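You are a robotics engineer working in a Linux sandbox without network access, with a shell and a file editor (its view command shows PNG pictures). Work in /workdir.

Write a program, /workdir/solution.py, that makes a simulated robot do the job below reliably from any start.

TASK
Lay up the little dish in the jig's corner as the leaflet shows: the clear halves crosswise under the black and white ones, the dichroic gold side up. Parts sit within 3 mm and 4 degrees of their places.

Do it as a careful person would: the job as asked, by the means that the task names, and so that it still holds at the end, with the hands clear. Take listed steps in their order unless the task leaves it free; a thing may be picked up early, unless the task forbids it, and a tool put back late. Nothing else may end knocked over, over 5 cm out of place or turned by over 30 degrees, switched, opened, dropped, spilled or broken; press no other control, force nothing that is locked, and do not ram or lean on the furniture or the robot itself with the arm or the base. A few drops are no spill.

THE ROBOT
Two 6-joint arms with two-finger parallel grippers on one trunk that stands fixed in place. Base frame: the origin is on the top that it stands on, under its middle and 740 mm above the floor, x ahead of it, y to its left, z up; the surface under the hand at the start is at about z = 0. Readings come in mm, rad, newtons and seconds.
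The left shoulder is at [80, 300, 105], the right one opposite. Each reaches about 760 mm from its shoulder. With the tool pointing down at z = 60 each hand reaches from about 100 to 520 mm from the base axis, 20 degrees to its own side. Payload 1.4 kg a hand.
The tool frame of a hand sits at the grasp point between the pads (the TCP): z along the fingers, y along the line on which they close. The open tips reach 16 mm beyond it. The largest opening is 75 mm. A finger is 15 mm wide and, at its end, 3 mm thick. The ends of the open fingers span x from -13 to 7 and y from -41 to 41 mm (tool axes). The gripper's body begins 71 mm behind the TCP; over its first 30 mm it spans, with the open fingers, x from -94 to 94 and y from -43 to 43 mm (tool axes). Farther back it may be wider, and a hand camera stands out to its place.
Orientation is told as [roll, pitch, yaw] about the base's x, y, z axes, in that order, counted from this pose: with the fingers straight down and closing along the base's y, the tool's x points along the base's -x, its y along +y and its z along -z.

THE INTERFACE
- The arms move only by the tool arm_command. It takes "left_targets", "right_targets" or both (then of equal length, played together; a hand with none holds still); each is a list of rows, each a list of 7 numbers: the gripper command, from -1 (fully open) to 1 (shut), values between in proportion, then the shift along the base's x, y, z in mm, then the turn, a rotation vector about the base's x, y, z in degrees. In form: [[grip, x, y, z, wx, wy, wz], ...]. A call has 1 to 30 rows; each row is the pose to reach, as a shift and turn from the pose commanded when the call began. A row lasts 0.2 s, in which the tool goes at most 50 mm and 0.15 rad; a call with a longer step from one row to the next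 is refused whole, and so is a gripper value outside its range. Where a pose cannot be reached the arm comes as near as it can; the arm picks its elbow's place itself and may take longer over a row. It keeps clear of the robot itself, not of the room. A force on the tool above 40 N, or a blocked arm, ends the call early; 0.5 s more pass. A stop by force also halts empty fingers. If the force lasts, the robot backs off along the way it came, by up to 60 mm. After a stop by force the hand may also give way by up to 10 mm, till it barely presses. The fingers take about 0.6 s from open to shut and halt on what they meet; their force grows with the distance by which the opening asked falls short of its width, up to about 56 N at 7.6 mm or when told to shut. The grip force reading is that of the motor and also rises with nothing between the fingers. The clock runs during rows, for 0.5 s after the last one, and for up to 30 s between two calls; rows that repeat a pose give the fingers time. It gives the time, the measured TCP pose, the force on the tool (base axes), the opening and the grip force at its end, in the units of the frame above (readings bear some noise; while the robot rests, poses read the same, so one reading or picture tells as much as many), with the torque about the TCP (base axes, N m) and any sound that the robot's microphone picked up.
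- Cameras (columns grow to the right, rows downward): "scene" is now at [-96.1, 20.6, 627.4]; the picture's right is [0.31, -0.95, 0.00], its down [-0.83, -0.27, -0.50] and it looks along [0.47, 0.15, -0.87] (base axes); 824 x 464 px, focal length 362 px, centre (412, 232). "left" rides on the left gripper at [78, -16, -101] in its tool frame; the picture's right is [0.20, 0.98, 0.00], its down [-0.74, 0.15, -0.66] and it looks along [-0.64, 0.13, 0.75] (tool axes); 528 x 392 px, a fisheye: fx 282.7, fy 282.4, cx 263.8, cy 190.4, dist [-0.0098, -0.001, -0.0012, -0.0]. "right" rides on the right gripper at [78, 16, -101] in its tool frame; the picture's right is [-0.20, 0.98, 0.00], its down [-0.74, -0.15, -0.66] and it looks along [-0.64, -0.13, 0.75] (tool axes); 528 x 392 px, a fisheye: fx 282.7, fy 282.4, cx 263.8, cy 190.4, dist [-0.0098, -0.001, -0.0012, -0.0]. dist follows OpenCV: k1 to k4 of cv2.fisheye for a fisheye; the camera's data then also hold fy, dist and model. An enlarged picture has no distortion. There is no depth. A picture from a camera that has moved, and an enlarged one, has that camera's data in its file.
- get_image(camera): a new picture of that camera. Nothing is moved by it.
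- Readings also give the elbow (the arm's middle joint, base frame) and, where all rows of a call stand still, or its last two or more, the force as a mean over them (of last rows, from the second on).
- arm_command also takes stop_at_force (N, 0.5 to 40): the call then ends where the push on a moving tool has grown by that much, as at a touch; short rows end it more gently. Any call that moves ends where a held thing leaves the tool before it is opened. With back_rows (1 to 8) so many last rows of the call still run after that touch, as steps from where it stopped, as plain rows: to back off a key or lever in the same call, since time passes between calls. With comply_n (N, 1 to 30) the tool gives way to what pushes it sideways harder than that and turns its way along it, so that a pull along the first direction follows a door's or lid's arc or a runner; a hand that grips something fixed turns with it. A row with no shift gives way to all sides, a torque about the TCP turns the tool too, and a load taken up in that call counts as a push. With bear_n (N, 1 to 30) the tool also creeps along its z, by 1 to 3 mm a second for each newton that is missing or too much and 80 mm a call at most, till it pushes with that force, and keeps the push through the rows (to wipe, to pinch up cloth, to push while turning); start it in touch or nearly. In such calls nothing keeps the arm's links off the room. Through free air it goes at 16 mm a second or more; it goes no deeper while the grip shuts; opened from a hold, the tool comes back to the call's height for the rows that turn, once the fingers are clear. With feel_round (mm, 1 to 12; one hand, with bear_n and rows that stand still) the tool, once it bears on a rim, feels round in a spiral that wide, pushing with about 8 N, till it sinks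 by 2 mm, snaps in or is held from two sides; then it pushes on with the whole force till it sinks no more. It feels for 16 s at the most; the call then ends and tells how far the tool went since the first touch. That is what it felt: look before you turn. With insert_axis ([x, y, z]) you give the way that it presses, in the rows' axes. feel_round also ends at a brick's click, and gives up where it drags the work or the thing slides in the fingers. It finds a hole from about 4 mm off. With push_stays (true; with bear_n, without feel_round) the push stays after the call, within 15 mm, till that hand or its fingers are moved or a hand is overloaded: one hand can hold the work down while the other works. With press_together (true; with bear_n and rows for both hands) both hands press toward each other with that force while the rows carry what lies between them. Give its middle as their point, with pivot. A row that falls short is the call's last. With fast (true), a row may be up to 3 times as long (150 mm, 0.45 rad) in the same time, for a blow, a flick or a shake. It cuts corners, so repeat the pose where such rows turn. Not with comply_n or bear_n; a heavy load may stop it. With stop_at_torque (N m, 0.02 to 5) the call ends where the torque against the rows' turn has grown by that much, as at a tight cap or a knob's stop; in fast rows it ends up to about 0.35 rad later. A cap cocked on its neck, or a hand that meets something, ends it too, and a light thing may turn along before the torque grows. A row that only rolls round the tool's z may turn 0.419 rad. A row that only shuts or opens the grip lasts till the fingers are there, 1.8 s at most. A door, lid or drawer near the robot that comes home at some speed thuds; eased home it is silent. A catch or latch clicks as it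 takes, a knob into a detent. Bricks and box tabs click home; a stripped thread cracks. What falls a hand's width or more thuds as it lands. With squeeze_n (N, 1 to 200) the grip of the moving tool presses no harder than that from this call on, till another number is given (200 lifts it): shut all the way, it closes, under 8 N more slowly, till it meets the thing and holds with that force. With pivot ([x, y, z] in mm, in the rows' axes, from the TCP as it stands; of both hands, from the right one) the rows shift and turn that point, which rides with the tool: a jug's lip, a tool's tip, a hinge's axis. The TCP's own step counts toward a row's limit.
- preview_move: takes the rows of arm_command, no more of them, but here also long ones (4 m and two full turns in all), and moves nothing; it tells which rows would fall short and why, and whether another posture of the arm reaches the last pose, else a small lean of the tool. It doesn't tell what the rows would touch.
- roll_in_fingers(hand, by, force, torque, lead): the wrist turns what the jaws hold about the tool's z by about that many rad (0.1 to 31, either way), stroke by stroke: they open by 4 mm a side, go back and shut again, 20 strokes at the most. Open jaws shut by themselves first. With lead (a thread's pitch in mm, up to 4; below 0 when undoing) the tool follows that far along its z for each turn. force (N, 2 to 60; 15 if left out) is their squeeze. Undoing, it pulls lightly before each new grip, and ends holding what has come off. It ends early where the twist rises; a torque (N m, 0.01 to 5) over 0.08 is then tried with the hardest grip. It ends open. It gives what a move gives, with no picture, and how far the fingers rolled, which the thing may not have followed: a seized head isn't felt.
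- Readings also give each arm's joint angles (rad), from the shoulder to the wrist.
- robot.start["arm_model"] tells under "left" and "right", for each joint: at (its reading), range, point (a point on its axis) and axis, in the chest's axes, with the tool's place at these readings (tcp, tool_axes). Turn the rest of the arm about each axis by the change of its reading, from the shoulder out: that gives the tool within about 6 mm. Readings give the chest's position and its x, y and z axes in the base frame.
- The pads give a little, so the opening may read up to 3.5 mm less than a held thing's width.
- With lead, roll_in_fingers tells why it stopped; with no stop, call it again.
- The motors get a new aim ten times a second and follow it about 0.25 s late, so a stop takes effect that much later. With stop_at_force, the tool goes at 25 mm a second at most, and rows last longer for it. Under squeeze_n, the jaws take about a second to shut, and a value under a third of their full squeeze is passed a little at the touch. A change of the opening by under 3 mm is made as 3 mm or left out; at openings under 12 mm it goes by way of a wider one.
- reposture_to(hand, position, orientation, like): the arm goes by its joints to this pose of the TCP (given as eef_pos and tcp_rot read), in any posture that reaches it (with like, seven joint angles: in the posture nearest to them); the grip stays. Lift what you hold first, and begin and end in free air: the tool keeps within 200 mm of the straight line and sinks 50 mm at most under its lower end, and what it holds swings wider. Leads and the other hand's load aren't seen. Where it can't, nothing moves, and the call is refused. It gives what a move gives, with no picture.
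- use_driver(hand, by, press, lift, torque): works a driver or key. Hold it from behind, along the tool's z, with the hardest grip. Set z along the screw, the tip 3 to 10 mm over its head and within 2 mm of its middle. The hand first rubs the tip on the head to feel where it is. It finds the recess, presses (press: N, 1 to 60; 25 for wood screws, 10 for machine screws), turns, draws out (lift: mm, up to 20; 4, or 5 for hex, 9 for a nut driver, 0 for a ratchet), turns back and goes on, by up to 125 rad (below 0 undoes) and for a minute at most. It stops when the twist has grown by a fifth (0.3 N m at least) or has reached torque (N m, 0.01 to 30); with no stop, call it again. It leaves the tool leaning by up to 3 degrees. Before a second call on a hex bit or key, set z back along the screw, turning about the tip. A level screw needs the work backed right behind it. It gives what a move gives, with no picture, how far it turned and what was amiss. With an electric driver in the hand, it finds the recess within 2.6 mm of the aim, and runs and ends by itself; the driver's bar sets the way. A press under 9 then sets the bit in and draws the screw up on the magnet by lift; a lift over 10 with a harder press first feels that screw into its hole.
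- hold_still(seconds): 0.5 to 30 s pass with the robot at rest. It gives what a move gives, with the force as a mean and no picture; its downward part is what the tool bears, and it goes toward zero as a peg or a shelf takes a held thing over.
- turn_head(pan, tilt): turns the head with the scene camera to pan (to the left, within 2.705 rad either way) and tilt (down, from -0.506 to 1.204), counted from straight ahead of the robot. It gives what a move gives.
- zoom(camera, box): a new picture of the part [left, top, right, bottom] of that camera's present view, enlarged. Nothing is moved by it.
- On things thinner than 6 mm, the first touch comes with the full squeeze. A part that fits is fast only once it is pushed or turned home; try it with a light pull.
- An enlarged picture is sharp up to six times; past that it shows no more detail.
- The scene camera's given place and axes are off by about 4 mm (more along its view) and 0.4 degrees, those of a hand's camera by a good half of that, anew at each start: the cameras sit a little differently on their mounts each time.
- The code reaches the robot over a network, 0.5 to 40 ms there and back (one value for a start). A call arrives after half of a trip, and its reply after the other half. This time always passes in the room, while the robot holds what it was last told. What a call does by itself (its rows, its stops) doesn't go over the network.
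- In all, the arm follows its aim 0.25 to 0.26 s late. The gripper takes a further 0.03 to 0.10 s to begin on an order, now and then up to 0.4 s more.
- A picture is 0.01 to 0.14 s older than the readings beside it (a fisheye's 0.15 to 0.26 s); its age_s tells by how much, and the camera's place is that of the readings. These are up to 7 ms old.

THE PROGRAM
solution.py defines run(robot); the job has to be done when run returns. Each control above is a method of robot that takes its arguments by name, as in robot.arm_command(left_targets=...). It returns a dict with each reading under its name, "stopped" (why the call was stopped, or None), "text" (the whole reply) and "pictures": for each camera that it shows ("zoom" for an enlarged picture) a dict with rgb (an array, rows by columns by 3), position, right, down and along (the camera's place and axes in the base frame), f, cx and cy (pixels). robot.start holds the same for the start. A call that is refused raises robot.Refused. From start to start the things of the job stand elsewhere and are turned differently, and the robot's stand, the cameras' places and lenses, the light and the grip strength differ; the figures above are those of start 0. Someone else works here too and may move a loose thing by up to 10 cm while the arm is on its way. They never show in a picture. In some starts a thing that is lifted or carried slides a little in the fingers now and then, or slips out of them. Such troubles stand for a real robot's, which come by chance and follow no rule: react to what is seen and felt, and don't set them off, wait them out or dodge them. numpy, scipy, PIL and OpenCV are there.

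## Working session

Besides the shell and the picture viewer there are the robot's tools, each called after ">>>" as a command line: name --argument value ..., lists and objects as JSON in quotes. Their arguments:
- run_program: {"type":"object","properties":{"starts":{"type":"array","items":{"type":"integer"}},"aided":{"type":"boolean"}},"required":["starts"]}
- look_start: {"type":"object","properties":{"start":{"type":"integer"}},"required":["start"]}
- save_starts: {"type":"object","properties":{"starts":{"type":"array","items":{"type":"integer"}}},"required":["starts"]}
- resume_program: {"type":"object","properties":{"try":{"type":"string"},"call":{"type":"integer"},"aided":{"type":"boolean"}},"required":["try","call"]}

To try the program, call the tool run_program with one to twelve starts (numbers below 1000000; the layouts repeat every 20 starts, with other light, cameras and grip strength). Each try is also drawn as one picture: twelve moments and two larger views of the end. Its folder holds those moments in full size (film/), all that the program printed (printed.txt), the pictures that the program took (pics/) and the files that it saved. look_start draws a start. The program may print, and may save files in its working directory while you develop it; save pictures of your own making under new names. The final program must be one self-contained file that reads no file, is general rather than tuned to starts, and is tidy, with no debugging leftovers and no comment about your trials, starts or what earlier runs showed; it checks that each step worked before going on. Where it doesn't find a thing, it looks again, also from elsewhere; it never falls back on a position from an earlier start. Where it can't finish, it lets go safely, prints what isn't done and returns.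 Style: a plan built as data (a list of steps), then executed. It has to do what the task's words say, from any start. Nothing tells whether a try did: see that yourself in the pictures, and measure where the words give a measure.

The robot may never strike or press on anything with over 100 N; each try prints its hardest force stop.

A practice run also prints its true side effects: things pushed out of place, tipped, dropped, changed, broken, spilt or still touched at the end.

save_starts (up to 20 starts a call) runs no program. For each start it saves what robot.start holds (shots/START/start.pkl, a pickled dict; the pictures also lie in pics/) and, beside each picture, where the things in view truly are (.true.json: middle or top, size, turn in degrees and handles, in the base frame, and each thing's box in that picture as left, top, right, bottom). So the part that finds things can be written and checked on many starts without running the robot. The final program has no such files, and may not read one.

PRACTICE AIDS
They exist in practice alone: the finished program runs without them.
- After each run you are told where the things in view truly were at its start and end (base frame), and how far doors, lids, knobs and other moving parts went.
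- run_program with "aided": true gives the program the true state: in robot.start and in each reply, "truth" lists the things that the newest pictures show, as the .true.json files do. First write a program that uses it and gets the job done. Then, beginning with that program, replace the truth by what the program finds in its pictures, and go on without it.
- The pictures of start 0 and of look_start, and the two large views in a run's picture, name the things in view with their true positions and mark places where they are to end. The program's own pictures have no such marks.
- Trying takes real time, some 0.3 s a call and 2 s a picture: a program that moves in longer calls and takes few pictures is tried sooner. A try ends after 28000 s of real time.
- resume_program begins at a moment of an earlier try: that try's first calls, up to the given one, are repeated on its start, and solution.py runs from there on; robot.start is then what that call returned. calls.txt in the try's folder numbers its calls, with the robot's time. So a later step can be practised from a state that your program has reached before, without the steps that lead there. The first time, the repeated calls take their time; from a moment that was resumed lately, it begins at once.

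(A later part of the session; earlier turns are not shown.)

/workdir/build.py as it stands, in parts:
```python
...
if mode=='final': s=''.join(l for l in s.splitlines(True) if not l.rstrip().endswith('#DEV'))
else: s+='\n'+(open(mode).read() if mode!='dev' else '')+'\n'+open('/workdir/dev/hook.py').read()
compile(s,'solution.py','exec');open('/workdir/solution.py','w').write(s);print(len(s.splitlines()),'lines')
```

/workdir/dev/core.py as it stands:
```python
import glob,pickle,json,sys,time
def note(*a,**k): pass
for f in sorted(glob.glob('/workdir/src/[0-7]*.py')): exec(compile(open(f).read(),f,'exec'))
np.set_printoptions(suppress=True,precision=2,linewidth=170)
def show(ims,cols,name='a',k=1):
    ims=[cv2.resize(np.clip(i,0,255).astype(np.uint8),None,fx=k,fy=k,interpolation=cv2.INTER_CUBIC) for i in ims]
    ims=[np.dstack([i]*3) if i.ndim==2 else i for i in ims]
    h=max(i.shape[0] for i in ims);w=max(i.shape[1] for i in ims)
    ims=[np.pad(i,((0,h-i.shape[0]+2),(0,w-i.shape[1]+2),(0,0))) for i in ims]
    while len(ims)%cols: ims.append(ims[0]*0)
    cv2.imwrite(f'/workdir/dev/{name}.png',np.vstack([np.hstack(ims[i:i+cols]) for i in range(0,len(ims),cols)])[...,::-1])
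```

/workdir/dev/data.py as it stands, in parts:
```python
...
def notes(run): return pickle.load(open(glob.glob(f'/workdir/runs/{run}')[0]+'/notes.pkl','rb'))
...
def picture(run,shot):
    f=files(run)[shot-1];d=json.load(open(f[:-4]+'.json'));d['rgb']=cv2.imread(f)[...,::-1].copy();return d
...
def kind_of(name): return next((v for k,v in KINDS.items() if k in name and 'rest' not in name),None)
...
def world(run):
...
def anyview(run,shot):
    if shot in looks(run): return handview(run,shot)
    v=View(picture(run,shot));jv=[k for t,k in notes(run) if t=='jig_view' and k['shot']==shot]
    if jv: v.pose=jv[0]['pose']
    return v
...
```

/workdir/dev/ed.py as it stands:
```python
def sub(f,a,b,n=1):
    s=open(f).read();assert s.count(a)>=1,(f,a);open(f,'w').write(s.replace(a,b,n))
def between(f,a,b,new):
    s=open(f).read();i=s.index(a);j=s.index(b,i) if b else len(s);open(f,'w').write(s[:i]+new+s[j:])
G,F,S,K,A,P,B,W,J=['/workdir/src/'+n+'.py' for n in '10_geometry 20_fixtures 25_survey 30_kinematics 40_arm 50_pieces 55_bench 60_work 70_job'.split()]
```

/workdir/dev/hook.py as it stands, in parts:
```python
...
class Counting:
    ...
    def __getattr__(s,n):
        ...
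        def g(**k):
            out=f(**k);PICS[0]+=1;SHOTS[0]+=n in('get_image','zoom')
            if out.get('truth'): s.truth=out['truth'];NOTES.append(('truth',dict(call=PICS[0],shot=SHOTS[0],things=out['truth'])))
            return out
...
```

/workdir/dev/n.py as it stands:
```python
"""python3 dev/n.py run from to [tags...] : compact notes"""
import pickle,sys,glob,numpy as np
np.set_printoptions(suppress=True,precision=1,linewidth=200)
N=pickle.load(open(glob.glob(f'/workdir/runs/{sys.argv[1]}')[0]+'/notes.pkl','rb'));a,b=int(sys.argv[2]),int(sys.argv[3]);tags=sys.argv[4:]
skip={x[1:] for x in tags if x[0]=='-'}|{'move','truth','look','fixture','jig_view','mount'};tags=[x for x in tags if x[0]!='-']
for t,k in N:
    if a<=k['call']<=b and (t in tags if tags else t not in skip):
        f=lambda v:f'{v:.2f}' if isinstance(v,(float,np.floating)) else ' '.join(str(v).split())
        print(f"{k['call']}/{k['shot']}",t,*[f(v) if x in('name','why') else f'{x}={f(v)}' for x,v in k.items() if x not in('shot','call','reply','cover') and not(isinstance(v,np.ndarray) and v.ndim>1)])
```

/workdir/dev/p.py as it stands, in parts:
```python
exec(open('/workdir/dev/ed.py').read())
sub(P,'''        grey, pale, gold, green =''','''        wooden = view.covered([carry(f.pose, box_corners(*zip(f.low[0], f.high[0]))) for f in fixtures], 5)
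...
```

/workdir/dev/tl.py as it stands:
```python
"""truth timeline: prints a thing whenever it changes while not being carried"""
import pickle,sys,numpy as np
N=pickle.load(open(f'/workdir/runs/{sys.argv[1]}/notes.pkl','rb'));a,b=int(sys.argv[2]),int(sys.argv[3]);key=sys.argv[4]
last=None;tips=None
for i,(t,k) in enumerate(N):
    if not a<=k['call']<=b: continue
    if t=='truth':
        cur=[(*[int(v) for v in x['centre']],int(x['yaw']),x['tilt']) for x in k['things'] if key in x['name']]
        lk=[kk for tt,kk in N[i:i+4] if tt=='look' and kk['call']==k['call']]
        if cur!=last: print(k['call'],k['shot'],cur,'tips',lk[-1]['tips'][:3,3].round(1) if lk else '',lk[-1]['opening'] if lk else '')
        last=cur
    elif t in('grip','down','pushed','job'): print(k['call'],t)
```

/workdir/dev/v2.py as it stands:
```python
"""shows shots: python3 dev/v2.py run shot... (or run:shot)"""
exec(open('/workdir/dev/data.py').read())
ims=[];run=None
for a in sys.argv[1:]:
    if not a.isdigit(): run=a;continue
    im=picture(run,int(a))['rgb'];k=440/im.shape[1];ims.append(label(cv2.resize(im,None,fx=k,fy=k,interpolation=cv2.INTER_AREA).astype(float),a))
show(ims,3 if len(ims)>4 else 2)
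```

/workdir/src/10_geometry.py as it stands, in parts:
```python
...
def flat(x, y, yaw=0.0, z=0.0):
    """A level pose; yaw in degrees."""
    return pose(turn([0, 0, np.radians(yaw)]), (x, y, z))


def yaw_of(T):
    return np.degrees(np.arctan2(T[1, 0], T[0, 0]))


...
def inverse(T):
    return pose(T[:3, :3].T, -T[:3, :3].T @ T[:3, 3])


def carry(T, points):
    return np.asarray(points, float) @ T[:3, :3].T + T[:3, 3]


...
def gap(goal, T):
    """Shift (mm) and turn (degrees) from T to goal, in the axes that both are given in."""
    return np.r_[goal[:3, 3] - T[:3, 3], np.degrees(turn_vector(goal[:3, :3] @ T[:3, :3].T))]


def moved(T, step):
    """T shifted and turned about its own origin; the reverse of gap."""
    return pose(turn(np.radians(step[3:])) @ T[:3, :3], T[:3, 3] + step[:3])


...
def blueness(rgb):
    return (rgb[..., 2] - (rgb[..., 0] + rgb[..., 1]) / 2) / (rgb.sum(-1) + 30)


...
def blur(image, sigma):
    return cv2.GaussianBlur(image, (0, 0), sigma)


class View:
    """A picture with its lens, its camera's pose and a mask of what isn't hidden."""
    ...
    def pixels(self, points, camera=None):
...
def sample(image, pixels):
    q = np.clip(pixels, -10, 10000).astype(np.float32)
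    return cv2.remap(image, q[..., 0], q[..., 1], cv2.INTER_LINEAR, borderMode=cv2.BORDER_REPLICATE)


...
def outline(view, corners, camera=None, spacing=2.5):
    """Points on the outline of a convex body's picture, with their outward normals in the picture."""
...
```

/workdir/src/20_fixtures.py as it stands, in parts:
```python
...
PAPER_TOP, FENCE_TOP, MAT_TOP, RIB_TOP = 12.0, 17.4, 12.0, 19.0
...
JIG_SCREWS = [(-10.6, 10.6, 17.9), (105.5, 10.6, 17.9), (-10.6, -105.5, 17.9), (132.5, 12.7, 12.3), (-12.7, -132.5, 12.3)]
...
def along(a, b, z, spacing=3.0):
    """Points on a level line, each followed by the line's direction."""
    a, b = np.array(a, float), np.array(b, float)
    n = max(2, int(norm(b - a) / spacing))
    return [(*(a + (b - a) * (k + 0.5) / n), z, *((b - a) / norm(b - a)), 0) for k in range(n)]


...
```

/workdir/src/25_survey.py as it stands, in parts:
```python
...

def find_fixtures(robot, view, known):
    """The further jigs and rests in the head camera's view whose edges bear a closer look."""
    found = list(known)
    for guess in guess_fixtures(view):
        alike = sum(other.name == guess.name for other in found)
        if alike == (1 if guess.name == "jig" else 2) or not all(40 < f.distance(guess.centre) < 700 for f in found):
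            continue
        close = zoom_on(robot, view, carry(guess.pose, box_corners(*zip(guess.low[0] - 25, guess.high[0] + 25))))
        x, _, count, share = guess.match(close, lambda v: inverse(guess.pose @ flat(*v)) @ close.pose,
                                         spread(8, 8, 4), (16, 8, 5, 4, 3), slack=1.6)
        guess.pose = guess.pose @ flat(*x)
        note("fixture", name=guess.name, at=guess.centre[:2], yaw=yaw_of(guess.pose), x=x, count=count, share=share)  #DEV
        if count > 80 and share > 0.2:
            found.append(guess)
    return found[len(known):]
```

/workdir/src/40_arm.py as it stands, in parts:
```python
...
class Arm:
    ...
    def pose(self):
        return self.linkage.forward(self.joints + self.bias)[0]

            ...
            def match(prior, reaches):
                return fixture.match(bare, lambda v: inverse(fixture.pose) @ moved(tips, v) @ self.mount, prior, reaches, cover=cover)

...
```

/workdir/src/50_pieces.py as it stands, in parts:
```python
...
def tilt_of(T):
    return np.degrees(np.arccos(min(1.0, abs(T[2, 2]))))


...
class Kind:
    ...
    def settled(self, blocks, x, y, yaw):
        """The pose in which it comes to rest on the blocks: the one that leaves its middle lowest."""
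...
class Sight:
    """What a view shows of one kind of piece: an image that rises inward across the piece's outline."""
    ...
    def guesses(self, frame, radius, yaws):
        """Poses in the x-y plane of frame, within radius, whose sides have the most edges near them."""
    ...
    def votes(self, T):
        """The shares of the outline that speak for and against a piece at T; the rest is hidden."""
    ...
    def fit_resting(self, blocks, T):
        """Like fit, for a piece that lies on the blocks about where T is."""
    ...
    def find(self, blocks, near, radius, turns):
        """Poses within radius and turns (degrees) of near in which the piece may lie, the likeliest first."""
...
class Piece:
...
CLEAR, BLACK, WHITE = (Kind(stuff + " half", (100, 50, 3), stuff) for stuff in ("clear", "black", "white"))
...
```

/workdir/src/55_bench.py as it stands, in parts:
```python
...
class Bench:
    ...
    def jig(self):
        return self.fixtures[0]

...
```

```bash
cd /workdir && cp -r src src_bak_023 && cat > /tmp/e.py <<'E'
exec(open('/workdir/dev/ed.py').read())
sub(S,'''def find_fixtures(robot, view, known):''','''def turn_to_fences(jig, view):
    """The jig's outline is square: of its four quarter turns, takes the one with the fences on the greyest margins."""
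    fences = np.array([p[:3] for end in JIG_SCREWS[1:3] for p in along(JIG_SCREWS[0][:2], end[:2], FENCE_TOP)])
    middle, blue = pose(position=jig.centre), blueness(blur(view.rgb, 2))
    jig.pose = max((middle @ flat(0, 0, angle) @ inverse(middle) @ jig.pose for angle in range(0, 360, 90)),
                   key=lambda T: sample(blue, view.pixels(carry(T, fences))[None]).mean())


def find_fixtures(robot, view, known):''')
sub(S,'''        x, _, count, share = guess.match(close,''','''        if guess.name == "jig":
            turn_to_fences(guess, close)
        x, _, count, share = guess.match(close,''')
sub('/workdir/dev/hook.py','''            out=f(**k);''','''            if PICS[0]>1400: raise RuntimeError('call cap')
            out=f(**k);''')
E
python3 /tmp/e.py; python3 dev/n.py 023_start163 0 700 state grasp gripped released pushed TROUBLE INJECT shove | cut -c1-200 | head -50; python3 dev/n.py 023_start163 0 700 search confirm| grep clear | cut -c1-200 | head -70
```

```text
33/16 state errors=[]
33/16 shove options=[7, 7, 7, 7]
50/20 pushed clear half side=left way=7 tips=22.50 want=40.54 got=40.90 yielded=0.17
55/21 state errors=[]
55/21 shove options=[7, 7, 7, 7]
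69/25 pushed clear half side=left way=7 tips=21.98 want=41.52 got=42.00 yielded=0
74/26 state errors=[]
74/26 shove options=[7, 7, 7, 7]
84/29 pushed clear half side=left way=7 tips=22.84 want=40.58 got=40.90 yielded=0.10
89/30 state errors=[]
89/30 shove options=[7, 7, 7, 7]
97/33 pushed clear half side=left way=7 tips=21.13 want=40.53 got=40.00 yielded=0
102/34 state errors=[]
102/34 shove options=[7, 7, 7, 7]
114/39 pushed clear half side=left way=7 tips=22.62 want=44.03 got=44.00 yielded=0
119/40 state errors=[]
119/40 shove options=[7, 7, 7, 7]
132/44 pushed clear half side=left way=7 tips=22.12 want=41.46 got=40.90 yielded=0.17
137/45 state errors=[]
137/45 shove options=[7, 7, 7, 7]
150/49 pushed clear half side=left way=7 tips=23.29 want=40.98 got=40.90 yielded=0.53
155/50 state errors=[]
155/50 shove options=[7, 7, 7, 7]
169/54 pushed clear half side=left way=7 tips=23.39 want=42.36 got=42.00 yielded=0.16
174/55 state errors=[]
174/55 shove options=[7, 7, 7, 7]
182/58 pushed clear half side=left way=7 tips=22.25 want=41.74 got=42.00 yielded=0
187/59 state errors=[]
187/59 shove options=[7, 7, 7, 7]
195/62 pushed clear half side=left way=7 tips=21.26 want=40.70 got=40.90 yielded=0
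200/63 state errors=[]
200/63 shove options=[7, 7, 7, 7]
210/66 pushed clear half side=left way=7 tips=21.19 want=42.62 got=43.10 yielded=0
215/67 state errors=[]
215/67 shove options=[7, 7, 7, 7]
229/71 pushed clear half side=left way=7 tips=22.80 want=43.06 got=43.10 yielded=0.14
234/72 state errors=[]
234/72 grasp clear half side=left shift=0 angle=0 gap=8.00 lean=0 risk=0 foot=-1.60 at=[322.1 497.4 19. ] to=[358.7 190.4 12. ]
246/75 gripped clear half opening=49.30 off=[-2.1 0.3 -0.6] tips=-1.05
247/75 INJECT clear half row=20 of=24
249/75 TROUBLE the clear half slipped out of the fingers
250/75 released clear half at=[ 55. -35.3 52. ] tips=50.93
259/81 state errors=[]
259/81 grasp clear half side=left shift=0 angle=0 gap=8.00 lean=8 risk=0 foot=0.50 at=[358.6 239.6 16.6] to=[358.7 190.4 12. ]
275/85 gripped clear half opening=49.30 off=[0.8 1.9 2.3] tips=0.78
286/89 released clear half at=[ 56.4 -34.2 12.8] tips=14.36
290/90 state errors=[('cle', 6.0, 8.8, 0.0)]
300/94 pushed clear half side=left way=8.77 tips=13.18 want=44.93 got=44.50 yielded=2.03
315/98 pushed clear half side=left way=6.01 tips=12.02 want=40.95 got=40.60 yielded=1.59
320/99 state errors=[('cle', 0.0, 0.0, 0.0)]
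11/8 search clear half over=0 radius=85 pro=0.35 contra=0.00 at=[314.4 499.1 19. ] yaw=12.17 tilt=0.02
11/8 search clear half over=0 radius=85 pro=0.35 contra=0.00 at=[314.4 499.1 19. ] yaw=12.17 tilt=0.02
12/9 search clear half over=0 radius=85 pro=0.35 contra=0.00 at=[314.9 499.2 19. ] yaw=12.26 tilt=0.02
12/9 search clear half over=0 radius=85 pro=0.35 contra=0.00 at=[314.9 499.2 19. ] yaw=12.26 tilt=0.02
14/10 search clear half over=0 radius=85 pro=0.30 contra=0.52 at=[217. -10.9 20.5] yaw=-63.99 tilt=4.03
14/10 search clear half over=0 radius=85 pro=0.30 contra=0.52 at=[217. -10.9 20.5] yaw=-63.99 tilt=4.03
15/11 search clear half over=0 radius=85 pro=0.30 contra=0.22 at=[210.4 13.1 21.2] yaw=25.04 tilt=5.17
15/11 search clear half over=0 radius=85 pro=0.30 contra=0.22 at=[210.4 13.1 21.2] yaw=25.04 tilt=5.17
19/12 search clear half over=0 radius=85 pro=0.64 contra=0.00 at=[320.8 499.3 19. ] yaw=11.81 tilt=0.00
19/12 search clear half over=0 radius=85 pro=0.64 contra=0.00 at=[320.8 499.3 19. ] yaw=11.81 tilt=0.00
22/13 search clear half over=0 radius=85 pro=0.68 contra=0.00 at=[322.1 497.4 19. ] yaw=11.87 tilt=0.02
22/13 search clear half over=0 radius=85 pro=0.00 contra=0.00 at=[299.1 389.8 22. ] yaw=12.00 tilt=0.00
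26/14 search clear half over=0 radius=85 pro=0.14 contra=0.27 at=[ 254.3 -119.5 26.1] yaw=18.66 tilt=14.16
31/15 search clear half over=0 radius=85 pro=0.11 contra=0.28 at=[153.1 31.5 22. ] yaw=-64.44 tilt=0.00
31/15 search clear half over=0 radius=10 pro=0.51 contra=0.09 at=[305.6 495.8 22. ] yaw=12.15 tilt=0.00
237/73 confirm clear half pro=0.55 contra=0.00 d=[-0.4 1.6 0. -0. -0. 0.1]
240/74 confirm clear half pro=0.52 contra=0.00 d=[0. 0. 0. 0. 0. 0.]
258/80 search clear half over=0 radius=85 pro=0.76 contra=0.01 at=[358.6 239.6 16.6] yaw=78.80 tilt=4.95
259/81 confirm clear half pro=0.76 contra=0.00 d=[0. 0. 0. 0. 0. 0.]
290/90 confirm clear half pro=1.00 contra=0.00 d=[0. 0. 0. 0. 0. 0.]
320/99 confirm clear half pro=0.46 contra=0.00 d=[0. 0. 0. 0. 0. 0.]
323/100 confirm clear half pro=0.10 contra=0.72 d=[0. 0. 0. 0. 0. 0.]
331/105 search clear half over=0 radius=85 pro=0.03 contra=0.12 at=[251.7 479.8 12.8] yaw=27.22 tilt=15.87
332/106 search clear half over=0 radius=125 pro=0.02 contra=0.07 at=[251.6 480.6 13.3] yaw=29.20 tilt=14.49
333/107 search clear half over=0 radius=125 pro=0.00 contra=0.05 at=[247.2 486. 12.5] yaw=24.14 tilt=14.27
334/108 search clear half over=0 radius=125 pro=0.53 contra=0.45 at=[445.5 404.8 0. ] yaw=-79.23 tilt=0.01
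338/110 search clear half over=0 radius=105 pro=0.24 contra=0.48 at=[246.3 406.6 0. ] yaw=-77.35 tilt=0.00
340/111 search clear half over=0 radius=125 pro=0.32 contra=0.45 at=[306.5 304.7 0. ] yaw=0.13 tilt=0.00
342/112 search clear half over=0 radius=125 pro=0.38 contra=0.60 at=[453.9 357.4 -0. ] yaw=-80.21 tilt=0.01
344/113 search clear half over=0 radius=125 pro=0.00 contra=1.00 at=[498.9 405.3 -0. ] yaw=-80.52 tilt=0.00
347/115 search clear half over=0 radius=125 pro=0.00 contra=1.00 at=[502.5 383.2 -0. ] yaw=-81.07 tilt=0.00
348/116 search clear half over=0 radius=125 pro=0.01 contra=0.20 at=[210.7 13.6 19. ] yaw=24.00 tilt=18.00
350/118 search clear half over=0 radius=125 pro=0.00 contra=1.00 at=[541.8 152.9 -0. ] yaw=-81.13 tilt=0.00
351/119 search clear half over=0 radius=125 pro=0.00 contra=0.47 at=[156.3 -7.1 21.1] yaw=-64.99 tilt=20.97
358/124 search clear half over=0 radius=125 pro=0.22 contra=0.53 at=[ 626.5 -242.3 -0. ] yaw=-88.96 tilt=0.01
361/126 search clear half over=0 radius=125 pro=0.00 contra=1.00 at=[ 466.7 -506.8 -0. ] yaw=0.11 tilt=0.00
362/127 search clear half over=0 radius=125 pro=0.00 contra=1.00 at=[ 518.3 -506.8 -0. ] yaw=-0.22 tilt=0.00
364/129 search clear half over=0 radius=125 pro=0.00 contra=1.00 at=[ 440.1 -508.6 0. ] yaw=2.53 tilt=0.00
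365/130 search clear half over=0 radius=125 pro=0.00 contra=1.00 at=[ 525.4 -506.7 -0. ] yaw=0.04 tilt=0.00
369/131 search clear half over=0 radius=85 pro=0.57 contra=0.22 at=[301.4 590.2 12. ] yaw=10.46 tilt=0.02
372/132 search clear half over=0 radius=85 pro=0.01 contra=0.06 at=[337.8 393.6 22. ] yaw=2.72 tilt=0.00
376/133 search clear half over=0 radius=85 pro=0.03 contra=0.12 at=[ 170.5 -135. -0. ] yaw=-65.04 tilt=0.00
380/134 search clear half over=0 radius=85 pro=0.06 contra=0.11 at=[203. 93.3 22. ] yaw=-58.99 tilt=0.00
380/134 search clear half over=0 radius=10 pro=0.49 contra=0.31 at=[301.6 588.7 12. ] yaw=12.67 tilt=0.01
380/134 search clear half over=0 radius=10 pro=0.57 contra=0.43 at=[443.9 413.1 0. ] yaw=-79.19 tilt=0.01
380/134 search clear half over=0 radius=10 pro=0.33 contra=0.46 at=[304.9 304.7 0. ] yaw=0.20 tilt=0.00
380/134 search clear half over=0 radius=10 pro=0.26 contra=0.51 at=[244.8 413.4 -0. ] yaw=-77.39 tilt=0.00
380/134 search clear half over=0 radius=10 pro=0.44 contra=0.56 at=[451.3 373.1 -0. ] yaw=-80.58 tilt=0.01
380/134 search clear half over=0 radius=10 pro=0.22 contra=0.36 at=[ 632.3 -248.2 0. ] yaw=-73.76 tilt=0.00
382/135 confirm clear half pro=0.46 contra=0.00 d=[0. 0. 0. 0. 0. 0.]
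384/137 search clear half over=0 radius=125 pro=0.39 contra=0.59 at=[454.1 356.3 -0. ] yaw=-80.30 tilt=0.02
387/139 search clear half over=0 radius=125 pro=0.33 contra=0.46 at=[304.9 304.7 -0. ] yaw=0.13 tilt=0.00
389/140 search clear half over=0 radius=125 pro=0.12 contra=0.30 at=[210.5 11.8 19. ] yaw=25.20 tilt=18.01
392/141 search clear half over=0 radius=105 pro=0.03 contra=0.13 at=[265.7 193.3 12. ] yaw=-90.05 tilt=0.00
394/142 search clear half over=0 radius=125 pro=0.00 contra=1.00 at=[541.7 152.8 -0. ] yaw=-80.84 tilt=0.00
395/143 search clear half over=0 radius=125 pro=0.00 contra=1.00 at=[546.5 125.8 -0. ] yaw=-80.56 tilt=0.00
397/144 search clear half over=0 radius=125 pro=0.58 contra=0.42 at=[444. 412.7 0. ] yaw=-78.92 tilt=0.03
402/147 search clear half over=0 radius=125 pro=0.00 contra=1.00 at=[494.5 430.5 0. ] yaw=-80.57 tilt=0.00
404/148 search clear half over=0 radius=125 pro=0.03 contra=0.48 at=[155.3 -4.5 21.2] yaw=-63.51 tilt=20.99
408/151 search clear half over=0 radius=125 pro=0.02 contra=0.07 at=[251.5 482.5 13.3] yaw=26.06 tilt=14.52
415/155 search clear half over=0 radius=125 pro=0.22 contra=0.37 at=[ 631.2 -247. 0. ] yaw=-75.60 tilt=0.02
417/156 search clear half over=0 radius=125 pro=0.00 contra=1.00 at=[ 475.3 -506.5 -0. ] yaw=0.06 tilt=0.00
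419/158 search clear half over=0 radius=125 pro=0.00 contra=1.00 at=[ 536.1 -506.9 -0. ] yaw=-0.30 tilt=0.00
420/159 search clear half over=0 radius=125 pro=0.00 contra=1.00 at=[ 439.4 -506.5 -0. ] yaw=-0.14 tilt=0.00
422/161 search clear half over=0 radius=125 pro=0.00 contra=1.00 at=[ 509.7 -506.7 -0. ] yaw=-0.07 tilt=0.00
427/162 search clear half over=0 radius=85 pro=0.48 contra=0.32 at=[301.6 589.3 12. ] yaw=12.26 tilt=0.01
430/163 search clear half over=0 radius=85 pro=0.00 contra=0.00 at=[305.3 391.2 22. ] yaw=12.00 tilt=0.00
434/164 search clear half over=0 radius=85 pro=0.00 contra=0.02 at=[ 186.2 -141.3 5.9] yaw=-66.00 tilt=15.88
438/165 search clear half over=0 radius=85 pro=0.12 contra=0.04 at=[171.1 52.2 22. ] yaw=25.39 tilt=0.00
438/165 search clear half over=0 radius=10 pro=0.48 contra=0.31 at=[301.6 589.3 12. ] yaw=12.25 tilt=0.01
```

```bash
cd /workdir && grep -n "fixture" runs/023_start163/notes.txt | head -3; python3 dev/v2.py 023_start163 3 8 9 12 13 131; sed -n 1,200p src/10_geometry.py | sed -n 84,222p
```

```text
3:6 fixture name=jig at=[334.2 187.9] yaw=-90.11 x=[ 2.2  0.3 -0.1] count=193 share=0.36
4:7 fixture name=rest at=[223.4 -31.9] yaw=115.55 x=[-0.5 -1.3 -0.5] count=223 share=0.44
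5:8 fixture name=rest at=[321.3 498.7] yaw=102.30 x=[-0.6 -5.3 -1.7] count=133 share=0.31
# ---------------------------------------------------------------- pictures

def blueness(rgb):
    return (rgb[..., 2] - (rgb[..., 0] + rgb[..., 1]) / 2) / (rgb.sum(-1) + 30)


def ramp(value, low, high):
    return np.clip((value - low) / (high - low), 0, 1)


def blur(image, sigma):
    return cv2.GaussianBlur(image, (0, 0), sigma)


class View:
    """A picture with its lens, its camera's pose and a mask of what isn't hidden."""

    def __init__(self, picture):
        self.rgb = picture["rgb"].astype(np.float32)
        self.focal = np.array([picture["f"], picture.get("fy", picture["f"])])
        self.centre = np.array([picture["cx"], picture["cy"]])
        self.fisheye = picture["dist"] if picture.get("model") == "fisheye" else None
        u, _, vt = np.linalg.svd(np.column_stack([picture[k] for k in ("right", "down", "along")]))
        self.pose = pose(u @ vt, picture["position"])
        self.free = np.ones(self.rgb.shape[:2], bool)
        if self.fisheye is not None:
            v, u = np.indices(self.free.shape)
            self.free[np.hypot(u - self.centre[0], v - self.centre[1]) > 0.98 * self.focal[0]] = False

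    def _stretch(self, angle):
        return 1 + sum(k * angle ** (2 * i + 2) for i, k in enumerate(self.fisheye))

    def pixels(self, points, camera=None):
        p = carry(inverse(self.pose if camera is None else camera), points)
        if self.fisheye is None:
            xy = p[..., :2] / np.maximum(p[..., 2:], 1e-3)
        else:
            r = np.hypot(p[..., 0], p[..., 1]) + 1e-9
            angle = np.minimum(np.arctan2(r, p[..., 2]), 1.5)
            xy = p[..., :2] * (angle * self._stretch(angle) / r)[..., None]
        return xy * self.focal + self.centre

    def rays(self, pixels, camera=None):
        xy = (np.asarray(pixels, float) - self.centre) / self.focal
        r = norm(xy) + 1e-9
        angle = np.arctan(r) if self.fisheye is None else r
        if self.fisheye is not None:
            for _ in range(3):
                angle = r / self._stretch(np.minimum(angle, 1.5))
        d = np.concatenate([xy * (np.sin(angle) / r)[..., None], np.cos(angle)[..., None]], -1)
        return d @ (self.pose if camera is None else camera)[:3, :3].T

    def covered(self, bodies, margin, camera=None):
        """The mask of convex bodies, each given by its corners, with a margin in pixels."""
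        mask = np.zeros(self.free.shape, np.uint8)
        for corners in bodies:
            i, j = np.triu_indices(len(corners), 1)
            points = np.vstack([corners[i] + t * (corners[j] - corners[i]) for t in (0, 0.25, 0.5, 0.75, 1)])
            hull = cv2.convexHull(np.clip(self.pixels(points, camera), -5000, 5000).round().astype(np.int32))
            cv2.fillConvexPoly(mask, hull, 1)
            cv2.polylines(mask, [hull], True, 1, 2 * margin + 1)
        return mask > 0

    def without(self, mask):
        view = copy(self)
        view.free = self.free & ~mask
        return view

    def shows(self, pixels, border=3):
        h, w = self.free.shape
        inside = (pixels >= border).all(-1) & (pixels < [w - 1 - border, h - 1 - border]).all(-1)
        u, v = np.clip(pixels[..., 0], 0, w - 1), np.clip(pixels[..., 1], 0, h - 1)
        return inside & self.free[v.round().astype(int), u.round().astype(int)]

    def scale(self, point):
        """Pixels to the millimetre at a point."""
        return self.focal[0] / norm(point - self.pose[:3, 3])

    def on_level(self, rays, z):
        """Where rays from the camera reach the height z."""
        return self.pose[:3, 3] + rays * (z - self.pose[2, 3]) / np.minimum(rays[..., 2:], -1e-3)

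    def top_view(self, image, frame, half, grain):
        """The x-y plane of frame, to half (x, y) about its origin: the image and its mask, [row y, column x]."""
        x, y = np.meshgrid(*(np.arange(-int(h / grain), int(h / grain) + 1) * grain for h in half))
        px, per_cell = self.pixels(carry(frame, np.stack([x, y, 0 * x], -1))), grain * self.scale(frame[:3, 3])
        return sample(blur(image, 0.4 * per_cell) if per_cell > 1.3 else image, px), self.shows(px, 1)


def sample(image, pixels):
    q = np.clip(pixels, -10, 10000).astype(np.float32)
    return cv2.remap(image, q[..., 0], q[..., 1], cv2.INTER_LINEAR, borderMode=cv2.BORDER_REPLICATE)


def profiles(image, pixels, normals, offsets, span=1.5):
    """The image's values along each normal, averaged over span pixels to either side."""
    lines, across = pixels[:, None] + offsets[:, None] * normals[:, None], normals[:, None, ::-1] * [1, -1]
    return np.mean([sample(image, lines + side * across) for side in np.linspace(-span, span, int(span / 0.75) + 1)], 0)


def strongest(strength, offsets, reach):
    """Each row's peak, nearer ones preferred: its offset, its index and its height (zero if it is no peak)."""
    k = np.clip((strength * np.exp(-0.5 * (offsets / reach) ** 2)).argmax(1), 1, len(offsets) - 2)
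    a, b, c = (strength[np.arange(len(k)), k + d] for d in (-1, 0, 1))
    between = np.clip(0.5 * (a - c) / np.minimum(a - 2 * b + c, -1e-6), -1, 1)
    return offsets[k] + between * (offsets[1] - offsets[0]), k, b * (b >= a) * (b >= c)


def find_edges(image, pixels, normals, reach, least, lines=False):
    """Near each pixel, the steepest rise along its normal (or the darkest line), and whether it is over least."""
    offsets = np.arange(-reach - 1.5, reach + 1.51, 0.5)
    v = profiles(image, pixels, normals, offsets)
    offset, k, height = strongest((v[:, 6:] + v[:, :-6]) / 2 - v[:, 3:-3] if lines else v[:, 5:-1] - v[:, 1:-5], offsets[3:-3], reach)
    ok = height > least
    if lines:
        ok &= np.abs(v[np.arange(len(k)), k + 6] - v[np.arange(len(k)), k]) < 1.5 * height
    return pixels + offset[:, None] * normals, ok
```

View /workdir/dev/a.png

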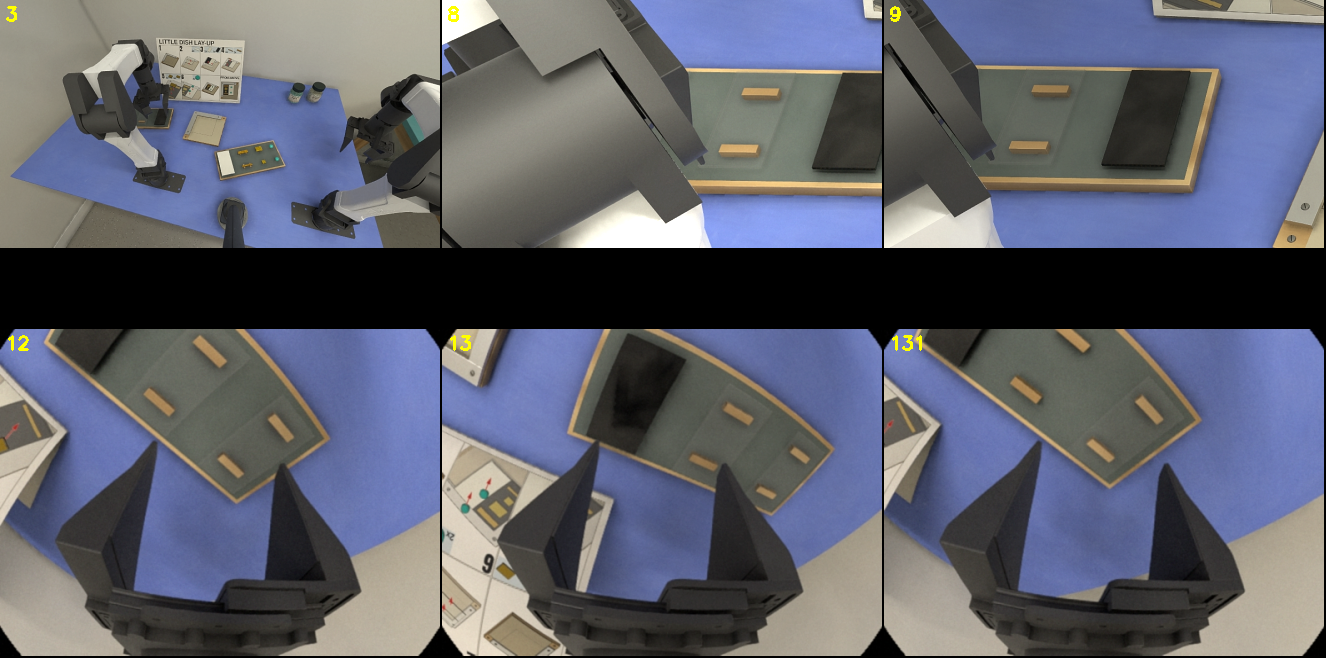

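```bash
cd /workdir && python3 dev/n.py 023_start174 0 700 state grasp gripped released pushed TROUBLE INJECT shove fixture | cut -c1-200 | head -30; python3 dev/n.py 023_start174 90 330 search confirm| grep clear | awk '{split($7,a,"=");if(a[2]>0.15)print}' | cut -c1-200 | head -30; python3 dev/tl.py 023_start174 80 300 clear | tail -8
```

```text
6/4 fixture jig at=[280.1 48.2] yaw=-89.82 x=[ 1.6 -0.1 0.2] count=418 share=0.74
7/5 fixture rest at=[269.1 309.4] yaw=63.15 x=[-0.1 -1.2 -0.9] count=363 share=0.71
8/6 fixture rest at=[ 240.8 -272.9] yaw=118.14 x=[-2.9 0.7 -1.9] count=359 share=0.70
19/13 state errors=[]
19/13 grasp clear half side=left shift=0 angle=0 gap=8.00 lean=0 risk=0 foot=-1.60 at=[268.7 309.3 19. ] to=[304.6 50.8 12. ]
29/16 gripped clear half opening=49.50 off=[1. 1.2 1.7] tips=-3.32
44/22 released clear half at=[ 55.3 -34. 17.8] tips=14.51
48/23 state errors=[('cle', 4.9, 8.6, -0.0)]
57/26 pushed clear half side=left way=8.56 tips=12.14 want=47.52 got=47.30 yielded=2.64
72/30 pushed clear half side=left way=4.93 tips=13.69 want=39.15 got=39.20 yielded=2.05
77/31 state errors=[('cle', 0.0, 0.0, 0.0)]
77/31 grasp clear half side=left shift=0 angle=0 gap=8.00 lean=0 risk=0 foot=-1.60 at=[309.6 389.7 19. ] to=[254.6 50.6 12. ]
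91/35 gripped clear half opening=49.30 off=[-1. 0. 0.5] tips=-2.14
93/35 TROUBLE the clear half slipped out of the fingers
94/35 released clear half at=[-47.1 -68.1 49.1] tips=46.94
99/37 fixture jig at=[280.1 48.2] yaw=-89.81 x=[ 1.6 -0.1 0.2] count=417 share=0.74
100/38 fixture rest at=[269.2 309.5] yaw=63.15 x=[-0.8 0.5 -0.9] count=342 share=0.67
101/39 fixture rest at=[ 240.8 -272.9] yaw=118.15 x=[-2.9 0.7 -1.9] count=364 share=0.71
163/70 state errors=[('cle', 0.0, 0.0, 0.0)]
220/100 TROUBLE the clear half can't be found
223/102 fixture jig at=[280.1 48.2] yaw=-89.81 x=[ 1.6 -0.1 0.2] count=421 share=0.74
224/103 fixture rest at=[269.2 309.5] yaw=63.15 x=[-0.9 0.5 -0.9] count=349 share=0.68
225/104 fixture rest at=[ 240.9 -272.9] yaw=118.15 x=[-2.9 0.7 -1.9] count=361 share=0.71
283/135 state errors=[('cle', 0.0, 0.0, 0.0)]
339/165 TROUBLE the clear half can't be found
342/167 fixture jig at=[280.1 48.2] yaw=-89.81 x=[ 1.6 -0.1 0.2] count=414 share=0.74
343/168 fixture rest at=[269.2 309.4] yaw=63.15 x=[-0.9 0.5 -0.9] count=354 share=0.69
344/169 fixture rest at=[ 240.9 -272.9] yaw=118.14 x=[-2.9 0.7 -1.9] count=363 share=0.71
402/200 state errors=[('cle', 0.0, 0.0, 0.0)]
102/40 search clear half over=0 radius=85 pro=0.38 contra=0.31 at=[251.7 161.1 10.1] yaw=-0.72 tilt=13.78
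103/41 search clear half over=0 radius=125 pro=0.33 contra=0.30 at=[288.7 161.9 8.3] yaw=1.81 tilt=9.24
104/42 search clear half over=0 radius=125 pro=0.43 contra=0.37 at=[400.7 84.1 -0. ] yaw=-86.97 tilt=0.02
106/43 search clear half over=0 radius=125 pro=0.40 contra=0.29 at=[251.8 161.1 10.4] yaw=-0.41 tilt=14.85
108/44 search clear half over=0 radius=125 pro=0.41 contra=0.40 at=[318.3 161.7 6.1] yaw=1.51 tilt=6.63
112/45 search clear half over=0 radius=105 pro=0.42 contra=0.24 at=[266. 69.6 15.3] yaw=-88.80 tilt=3.91
114/46 search clear half over=0 radius=125 pro=0.45 contra=0.29 at=[400.3 86. -0. ] yaw=-86.77 tilt=0.01
115/47 search clear half over=0 radius=125 pro=0.36 contra=0.63 at=[392.6 222.3 -0. ] yaw=-86.81 tilt=0.00
117/49 search clear half over=0 radius=125 pro=0.48 contra=0.48 at=[403.5 33.8 0. ] yaw=-86.93 tilt=0.02
134/58 search clear half over=0 radius=125 pro=0.20 contra=0.41 at=[ 599.9 -352. -0. ] yaw=9.42 tilt=0.00
161/69 search clear half over=0 radius=10 pro=0.43 contra=0.25 at=[266. 69.6 15.3] yaw=-88.76 tilt=3.94
161/69 search clear half over=0 radius=10 pro=0.44 contra=0.29 at=[400.2 86.3 -0. ] yaw=-86.79 tilt=0.02
161/69 search clear half over=0 radius=10 pro=0.39 contra=0.29 at=[252.1 161.2 10.2] yaw=-0.27 tilt=16.54
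161/69 search clear half over=0 radius=10 pro=0.39 contra=0.32 at=[251.1 161. 10.3] yaw=-0.56 tilt=16.54
161/69 search clear half over=0 radius=10 pro=0.32 contra=0.22 at=[297.7 161.9 7.5] yaw=1.69 tilt=8.24
161/69 search clear half over=0 radius=10 pro=0.42 contra=0.38 at=[400.6 83.8 -0. ] yaw=-86.99 tilt=0.03
163/70 confirm clear half pro=0.46 contra=0.00 d=[0. 0. 0. 0. 0. 0.]
165/72 search clear half over=0 radius=125 pro=0.50 contra=0.34 at=[401. 77. -0.] yaw=-87.44 tilt=0.01
166/73 search clear half over=0 radius=125 pro=0.34 contra=0.33 at=[288. 161.8 8.3] yaw=1.75 tilt=9.29
167/74 search clear half over=0 radius=125 pro=0.48 contra=0.46 at=[403.7 25.8 0. ] yaw=-86.51 tilt=0.01
171/76 search clear half over=0 radius=105 pro=0.30 contra=0.30 at=[289.5 78.1 15. ] yaw=-0.43 tilt=0.00
173/77 search clear half over=0 radius=125 pro=0.39 contra=0.40 at=[397.2 137.1 -0. ] yaw=-86.66 tilt=0.01
174/78 search clear half over=0 radius=125 pro=0.44 contra=0.31 at=[400.3 84.1 -0. ] yaw=-86.80 tilt=0.00
176/79 search clear half over=0 radius=125 pro=0.45 contra=0.33 at=[279.1 161.4 9.3] yaw=2.65 tilt=10.14
179/81 search clear half over=0 radius=125 pro=0.36 contra=0.62 at=[393. 217.1 -0. ] yaw=-86.84 tilt=0.01
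207/97 search clear half over=0 radius=85 pro=0.17 contra=0.23 at=[240.1 314.5 19. ] yaw=-26.12 tilt=0.00
216/99 search clear half over=0 radius=85 pro=0.17 contra=0.17 at=[175. 327.3 -0. ] yaw=63.58 tilt=0.00
220/100 search clear half over=0 radius=10 pro=0.46 contra=0.32 at=[400.7 77.3 -0. ] yaw=-86.83 tilt=0.00
220/100 search clear half over=0 radius=10 pro=0.50 contra=0.31 at=[400.8 76.9 -0. ] yaw=-87.08 tilt=0.00
220/100 search clear half over=0 radius=10 pro=0.46 contra=0.30 at=[279.2 161.5 9.3] yaw=2.80 tilt=10.16
80 32 [(312, 382, 21, -117, 0), (315, 50, 14, 180, 0)] tips [305.7 398.9  71.9] 74.8
92 35 [(312, 382, 50, -117, 0), (315, 50, 14, 180, 0)] tips  
93 35 [(279, 185, 20, -156, 20), (315, 50, 14, 180, 0)] tips  
```

```bash
cd /workdir && python3 dev/v2.py 023_start174 40 41 43 45
```

```text
(no output)
```

View /workdir/dev/a.png

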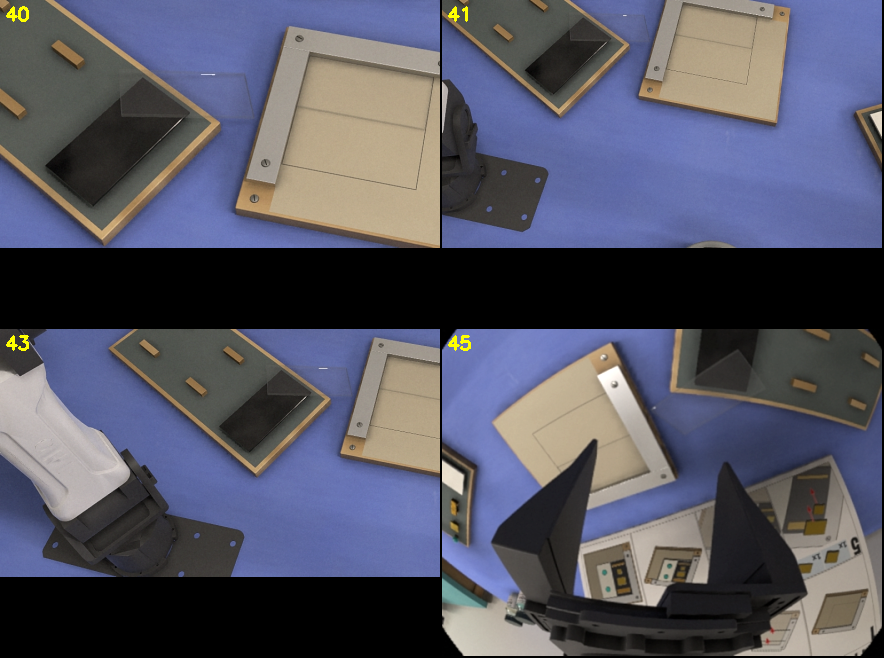

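```bash
cd /workdir && cat > dev/t54.py <<'E'
exec(open('/workdir/dev/data.py').read())
run='023_start174';shot=int(sys.argv[1])
F=world(run);v=anyview(run,shot)
th=[x for t,k in notes(run) if t=='truth' and k['shot']<=shot for x in k['things']]
last={}
for x in th: last[x['name']]=x
for n,x in last.items():
    if kind_of(n) and kind_of(n).is_half: print(n,x['centre'],x['yaw'],x['tilt'],x['foot_top_z'],x['size'])
others=[Piece(BLACK,flat(*[x for n,x in last.items() if 'black' in n][0]['centre'][:2],153.15,19)),Piece(CLEAR,flat(315,50,-90,12))]
blocks=[b for f in F for b in f.blocks()]+[o.block for o in others]
s=Sight(v,CLEAR,F,others)
for yaw in (-66,114,24):
    T=CLEAR.settled(blocks,279,185,yaw);print(yaw,T[:3,3],tilt_of(T),s.votes(T));T=s.fit_resting(blocks,T);print('  ',T[:3,3],yaw_of(T),tilt_of(T),s.votes(T))
T=s.fit_resting(blocks,CLEAR.settled(blocks,279,185,-66))
near=flat(262,147,0,14)
t0=time.time();gs=s.guesses(flat(262,147,0,15.5),85,np.arange(-90,91,3.));print(time.time()-t0)
for g in gs: print(g[:3,3],yaw_of(g))
im=np.clip(128+(s.image-blur(s.image,12))*900,0,255);im=np.dstack([im]*3);im[~s.view.free]*=[1,.6,.6]
for p in v.pixels(outline(v,carry(T,CLEAR.shape),spacing=6)[0]): cv2.circle(im,tuple(int(a) for a in p),1,(0,255,0),-1)
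show([im],1)
E
python3 dev/t54.py 40
```

```text
clear glass half [315.0, 50.0, 14.0] 180.0 0 [12.0, 15.0] [50.0, 100.0, 3.0]
black glass half [230.0, 222.0, 21.0] -117.0 0 [19.0, 22.0] [50.0, 100.0, 3.0]
white glass half [195.0, -191.0, 21.0] -62.0 0 [19.0, 22.0] [50.0, 100.0, 3.0]
-66 [279.  185.   18.1] 21.136685534543677 (np.float32(0.057019725), np.float32(0.34975997))
   [275.79 183.02  18.66] -69.01798935033823 22.261704858831177 (np.float32(0.17854851), np.float32(0.17738368))
114 [279.  185.   18.1] 21.136685534543695 (np.float32(0.057019725), np.float32(0.34975997))
   [275.63 183.67  18.65] 111.06801812807525 22.30810252906071 (np.float32(0.18202966), np.float32(0.18549171))
24 [279.  185.   17.9] 22.76914306131754 (np.float32(0.0062010647), np.float32(0.60063654))
   [277.89 187.82  18.23] 29.85608727677787 24.003187737361298 (np.float32(0.06814336), np.float32(0.49117866))
1.9745094776153564
[253.6 158.9  15.5] 0.0
[236.1  79.1  15.5] 0.0
[270.4 191.1  15.5] -63.0
[213.  158.2  15.5] 0.0
```

View /workdir/dev/a.png

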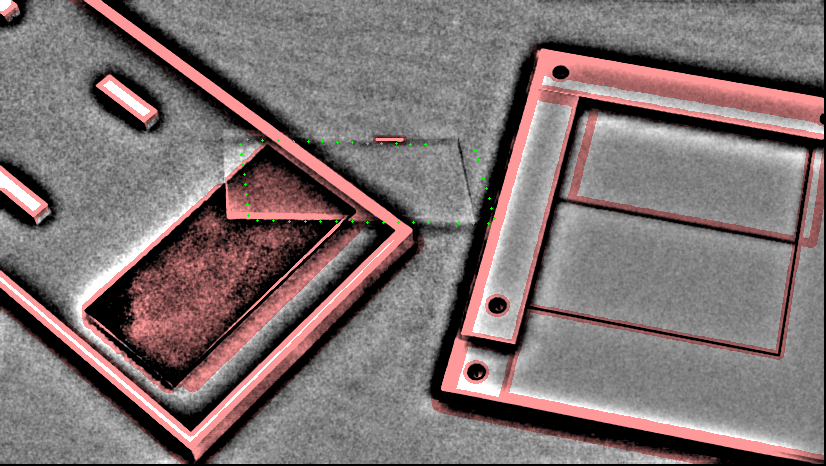

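```bash
cd /workdir && cat > dev/t54.py <<'E'
exec(open('/workdir/dev/data.py').read())
run='023_start174'
F=world(run)
def headview(run,shot):
    v=anyview(run,shot)
    if v.fisheye is None and not [1 for t,k in notes(run) if t=='jig_view' and k['shot']==shot]:
        k=[k for t,k in notes(run) if t=='jig_view' and k['shot']<shot][-1];raw=View(picture(run,k['shot'])).pose
        v.pose=moved(v.pose,gap(k['pose'],raw))
    return v
bl=[k for t,k in notes(run) if t=='search' and k['name']=='black half' and k['pro']>.8][0]['pose']
cl=[k for t,k in notes(run) if t=='confirm' and k['shot']==70][0]['pose']
others=[Piece(BLACK,bl),Piece(CLEAR,cl)]
blocks=[b for f in F for b in f.blocks()]+[o.block for o in others]
ims=[]
for shot in map(int,sys.argv[1:]):
    v=headview(run,shot);s=Sight(v,CLEAR,F,others)
    im=np.clip(128+(s.image-blur(s.image,12))*900,0,255);im=np.dstack([im]*3);im[~s.view.free]*=[1,.6,.6]
    print(shot)
    for T in s.find(blocks,flat(262,147,0,14),85,90):
        print('  ',T[:3,3],round(yaw_of(T)),round(tilt_of(T)),np.round(s.votes(T),2))
    T=s.fit_resting(blocks,CLEAR.settled(blocks,277,187,-66));print(' true',T[:3,3],round(yaw_of(T)),round(tilt_of(T)),np.round(s.votes(T),2))
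    for p in v.pixels(outline(v,carry(T,CLEAR.shape),spacing=6)[0]): cv2.circle(im,tuple(int(a) for a in p),1,(0,255,0),-1)
    c=v.pixels(T[:3,3]).astype(int);ims.append(im[max(0,c[1]-110):c[1]+110,max(0,c[0]-190):c[0]+190])
show(ims,2,k=1.5)
E
python3 dev/t54.py 40 41 43 45
```

```text
40
   [271.34 189.38  18.68] -69 20 [0.41 0.1 ]
   [272.12 189.71  17.82] -69 21 [0.4  0.09]
   [247.58 161.    10.28] -1 14 [0.38 0.32]
   [251.23 161.02  10.26] -1 17 [0.39 0.31]
   [250.9  160.97  10.52] -1 15 [0.38 0.31]
   [272.5  190.04  18.7 ] -69 19 [0.3  0.16]
   [324.03 162.43  -0.  ] 0 0 [0.39 0.46]
   [249.46 160.92   9.26] 0 22 [0.35 0.34]
   [323.26 161.56   5.98] 1 7 [0.34 0.56]
 true [274.52 190.93  17.88] -70 21 [0.37 0.09]
41
   [324.83 163.12   0.  ] 0 0 [0.3  0.16]
   [288.75 161.72   8.11] 2 9 [0.34 0.32]
   [251.26 161.49  10.41] -1 15 [0.36 0.34]
   [318.12 157.71   5.97] 0 7 [0.12 0.11]
   [288.35 158.96   8.24] -3 9 [0.14 0.24]
   [279.77 159.29   9.01] -2 10 [0.18 0.34]
   [288.54 159.     8.04] -3 9 [0.14 0.25]
   [253.55 160.17   9.6 ] -1 26 [0.16 0.41]
   [271.59 157.92   9.01] -1 23 [0.05 0.36]
 true [277.9  192.32  17.41] -70 20 [0.36 0.14]
43
   [278.74 161.27   9.33] 2 10 [0.41 0.35]
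   [277.06 161.33   9.46] 2 11 [0.41 0.35]
   [251.75 161.12  10.46] 0 15 [0.4  0.29]
   [251.84 161.13  10.44] -1 15 [0.4  0.29]
   [318.98 161.82   6.39] 2 7 [0.41 0.42]
   [326.2  162.83  -0.  ] 1 0 [0.37 0.37]
   [247.82 161.08  10.1 ] -1 14 [0.38 0.3 ]
 true [278.26 193.05  17.43] -71 20 [0.34 0.13]
45
   [265.99  69.63  15.3 ] -89 4 [0.42 0.25]
   [304.87  90.56  16.7 ] -89 2 [0.3  0.14]
   [304.88  90.57  16.7 ] -89 2 [0.29 0.15]
   [257.49 165.12  11.78] 1 2 [0.36 0.32]
   [223.41 163.46   8.53] 2 12 [0.29 0.1 ]
   [223.59 163.45   8.71] 2 12 [0.28 0.11]
   [253.85 163.84  11.09] 2 15 [0.33 0.32]
 true [277.08 192.94  17.97] -69 21 [0.43 0.08]
```

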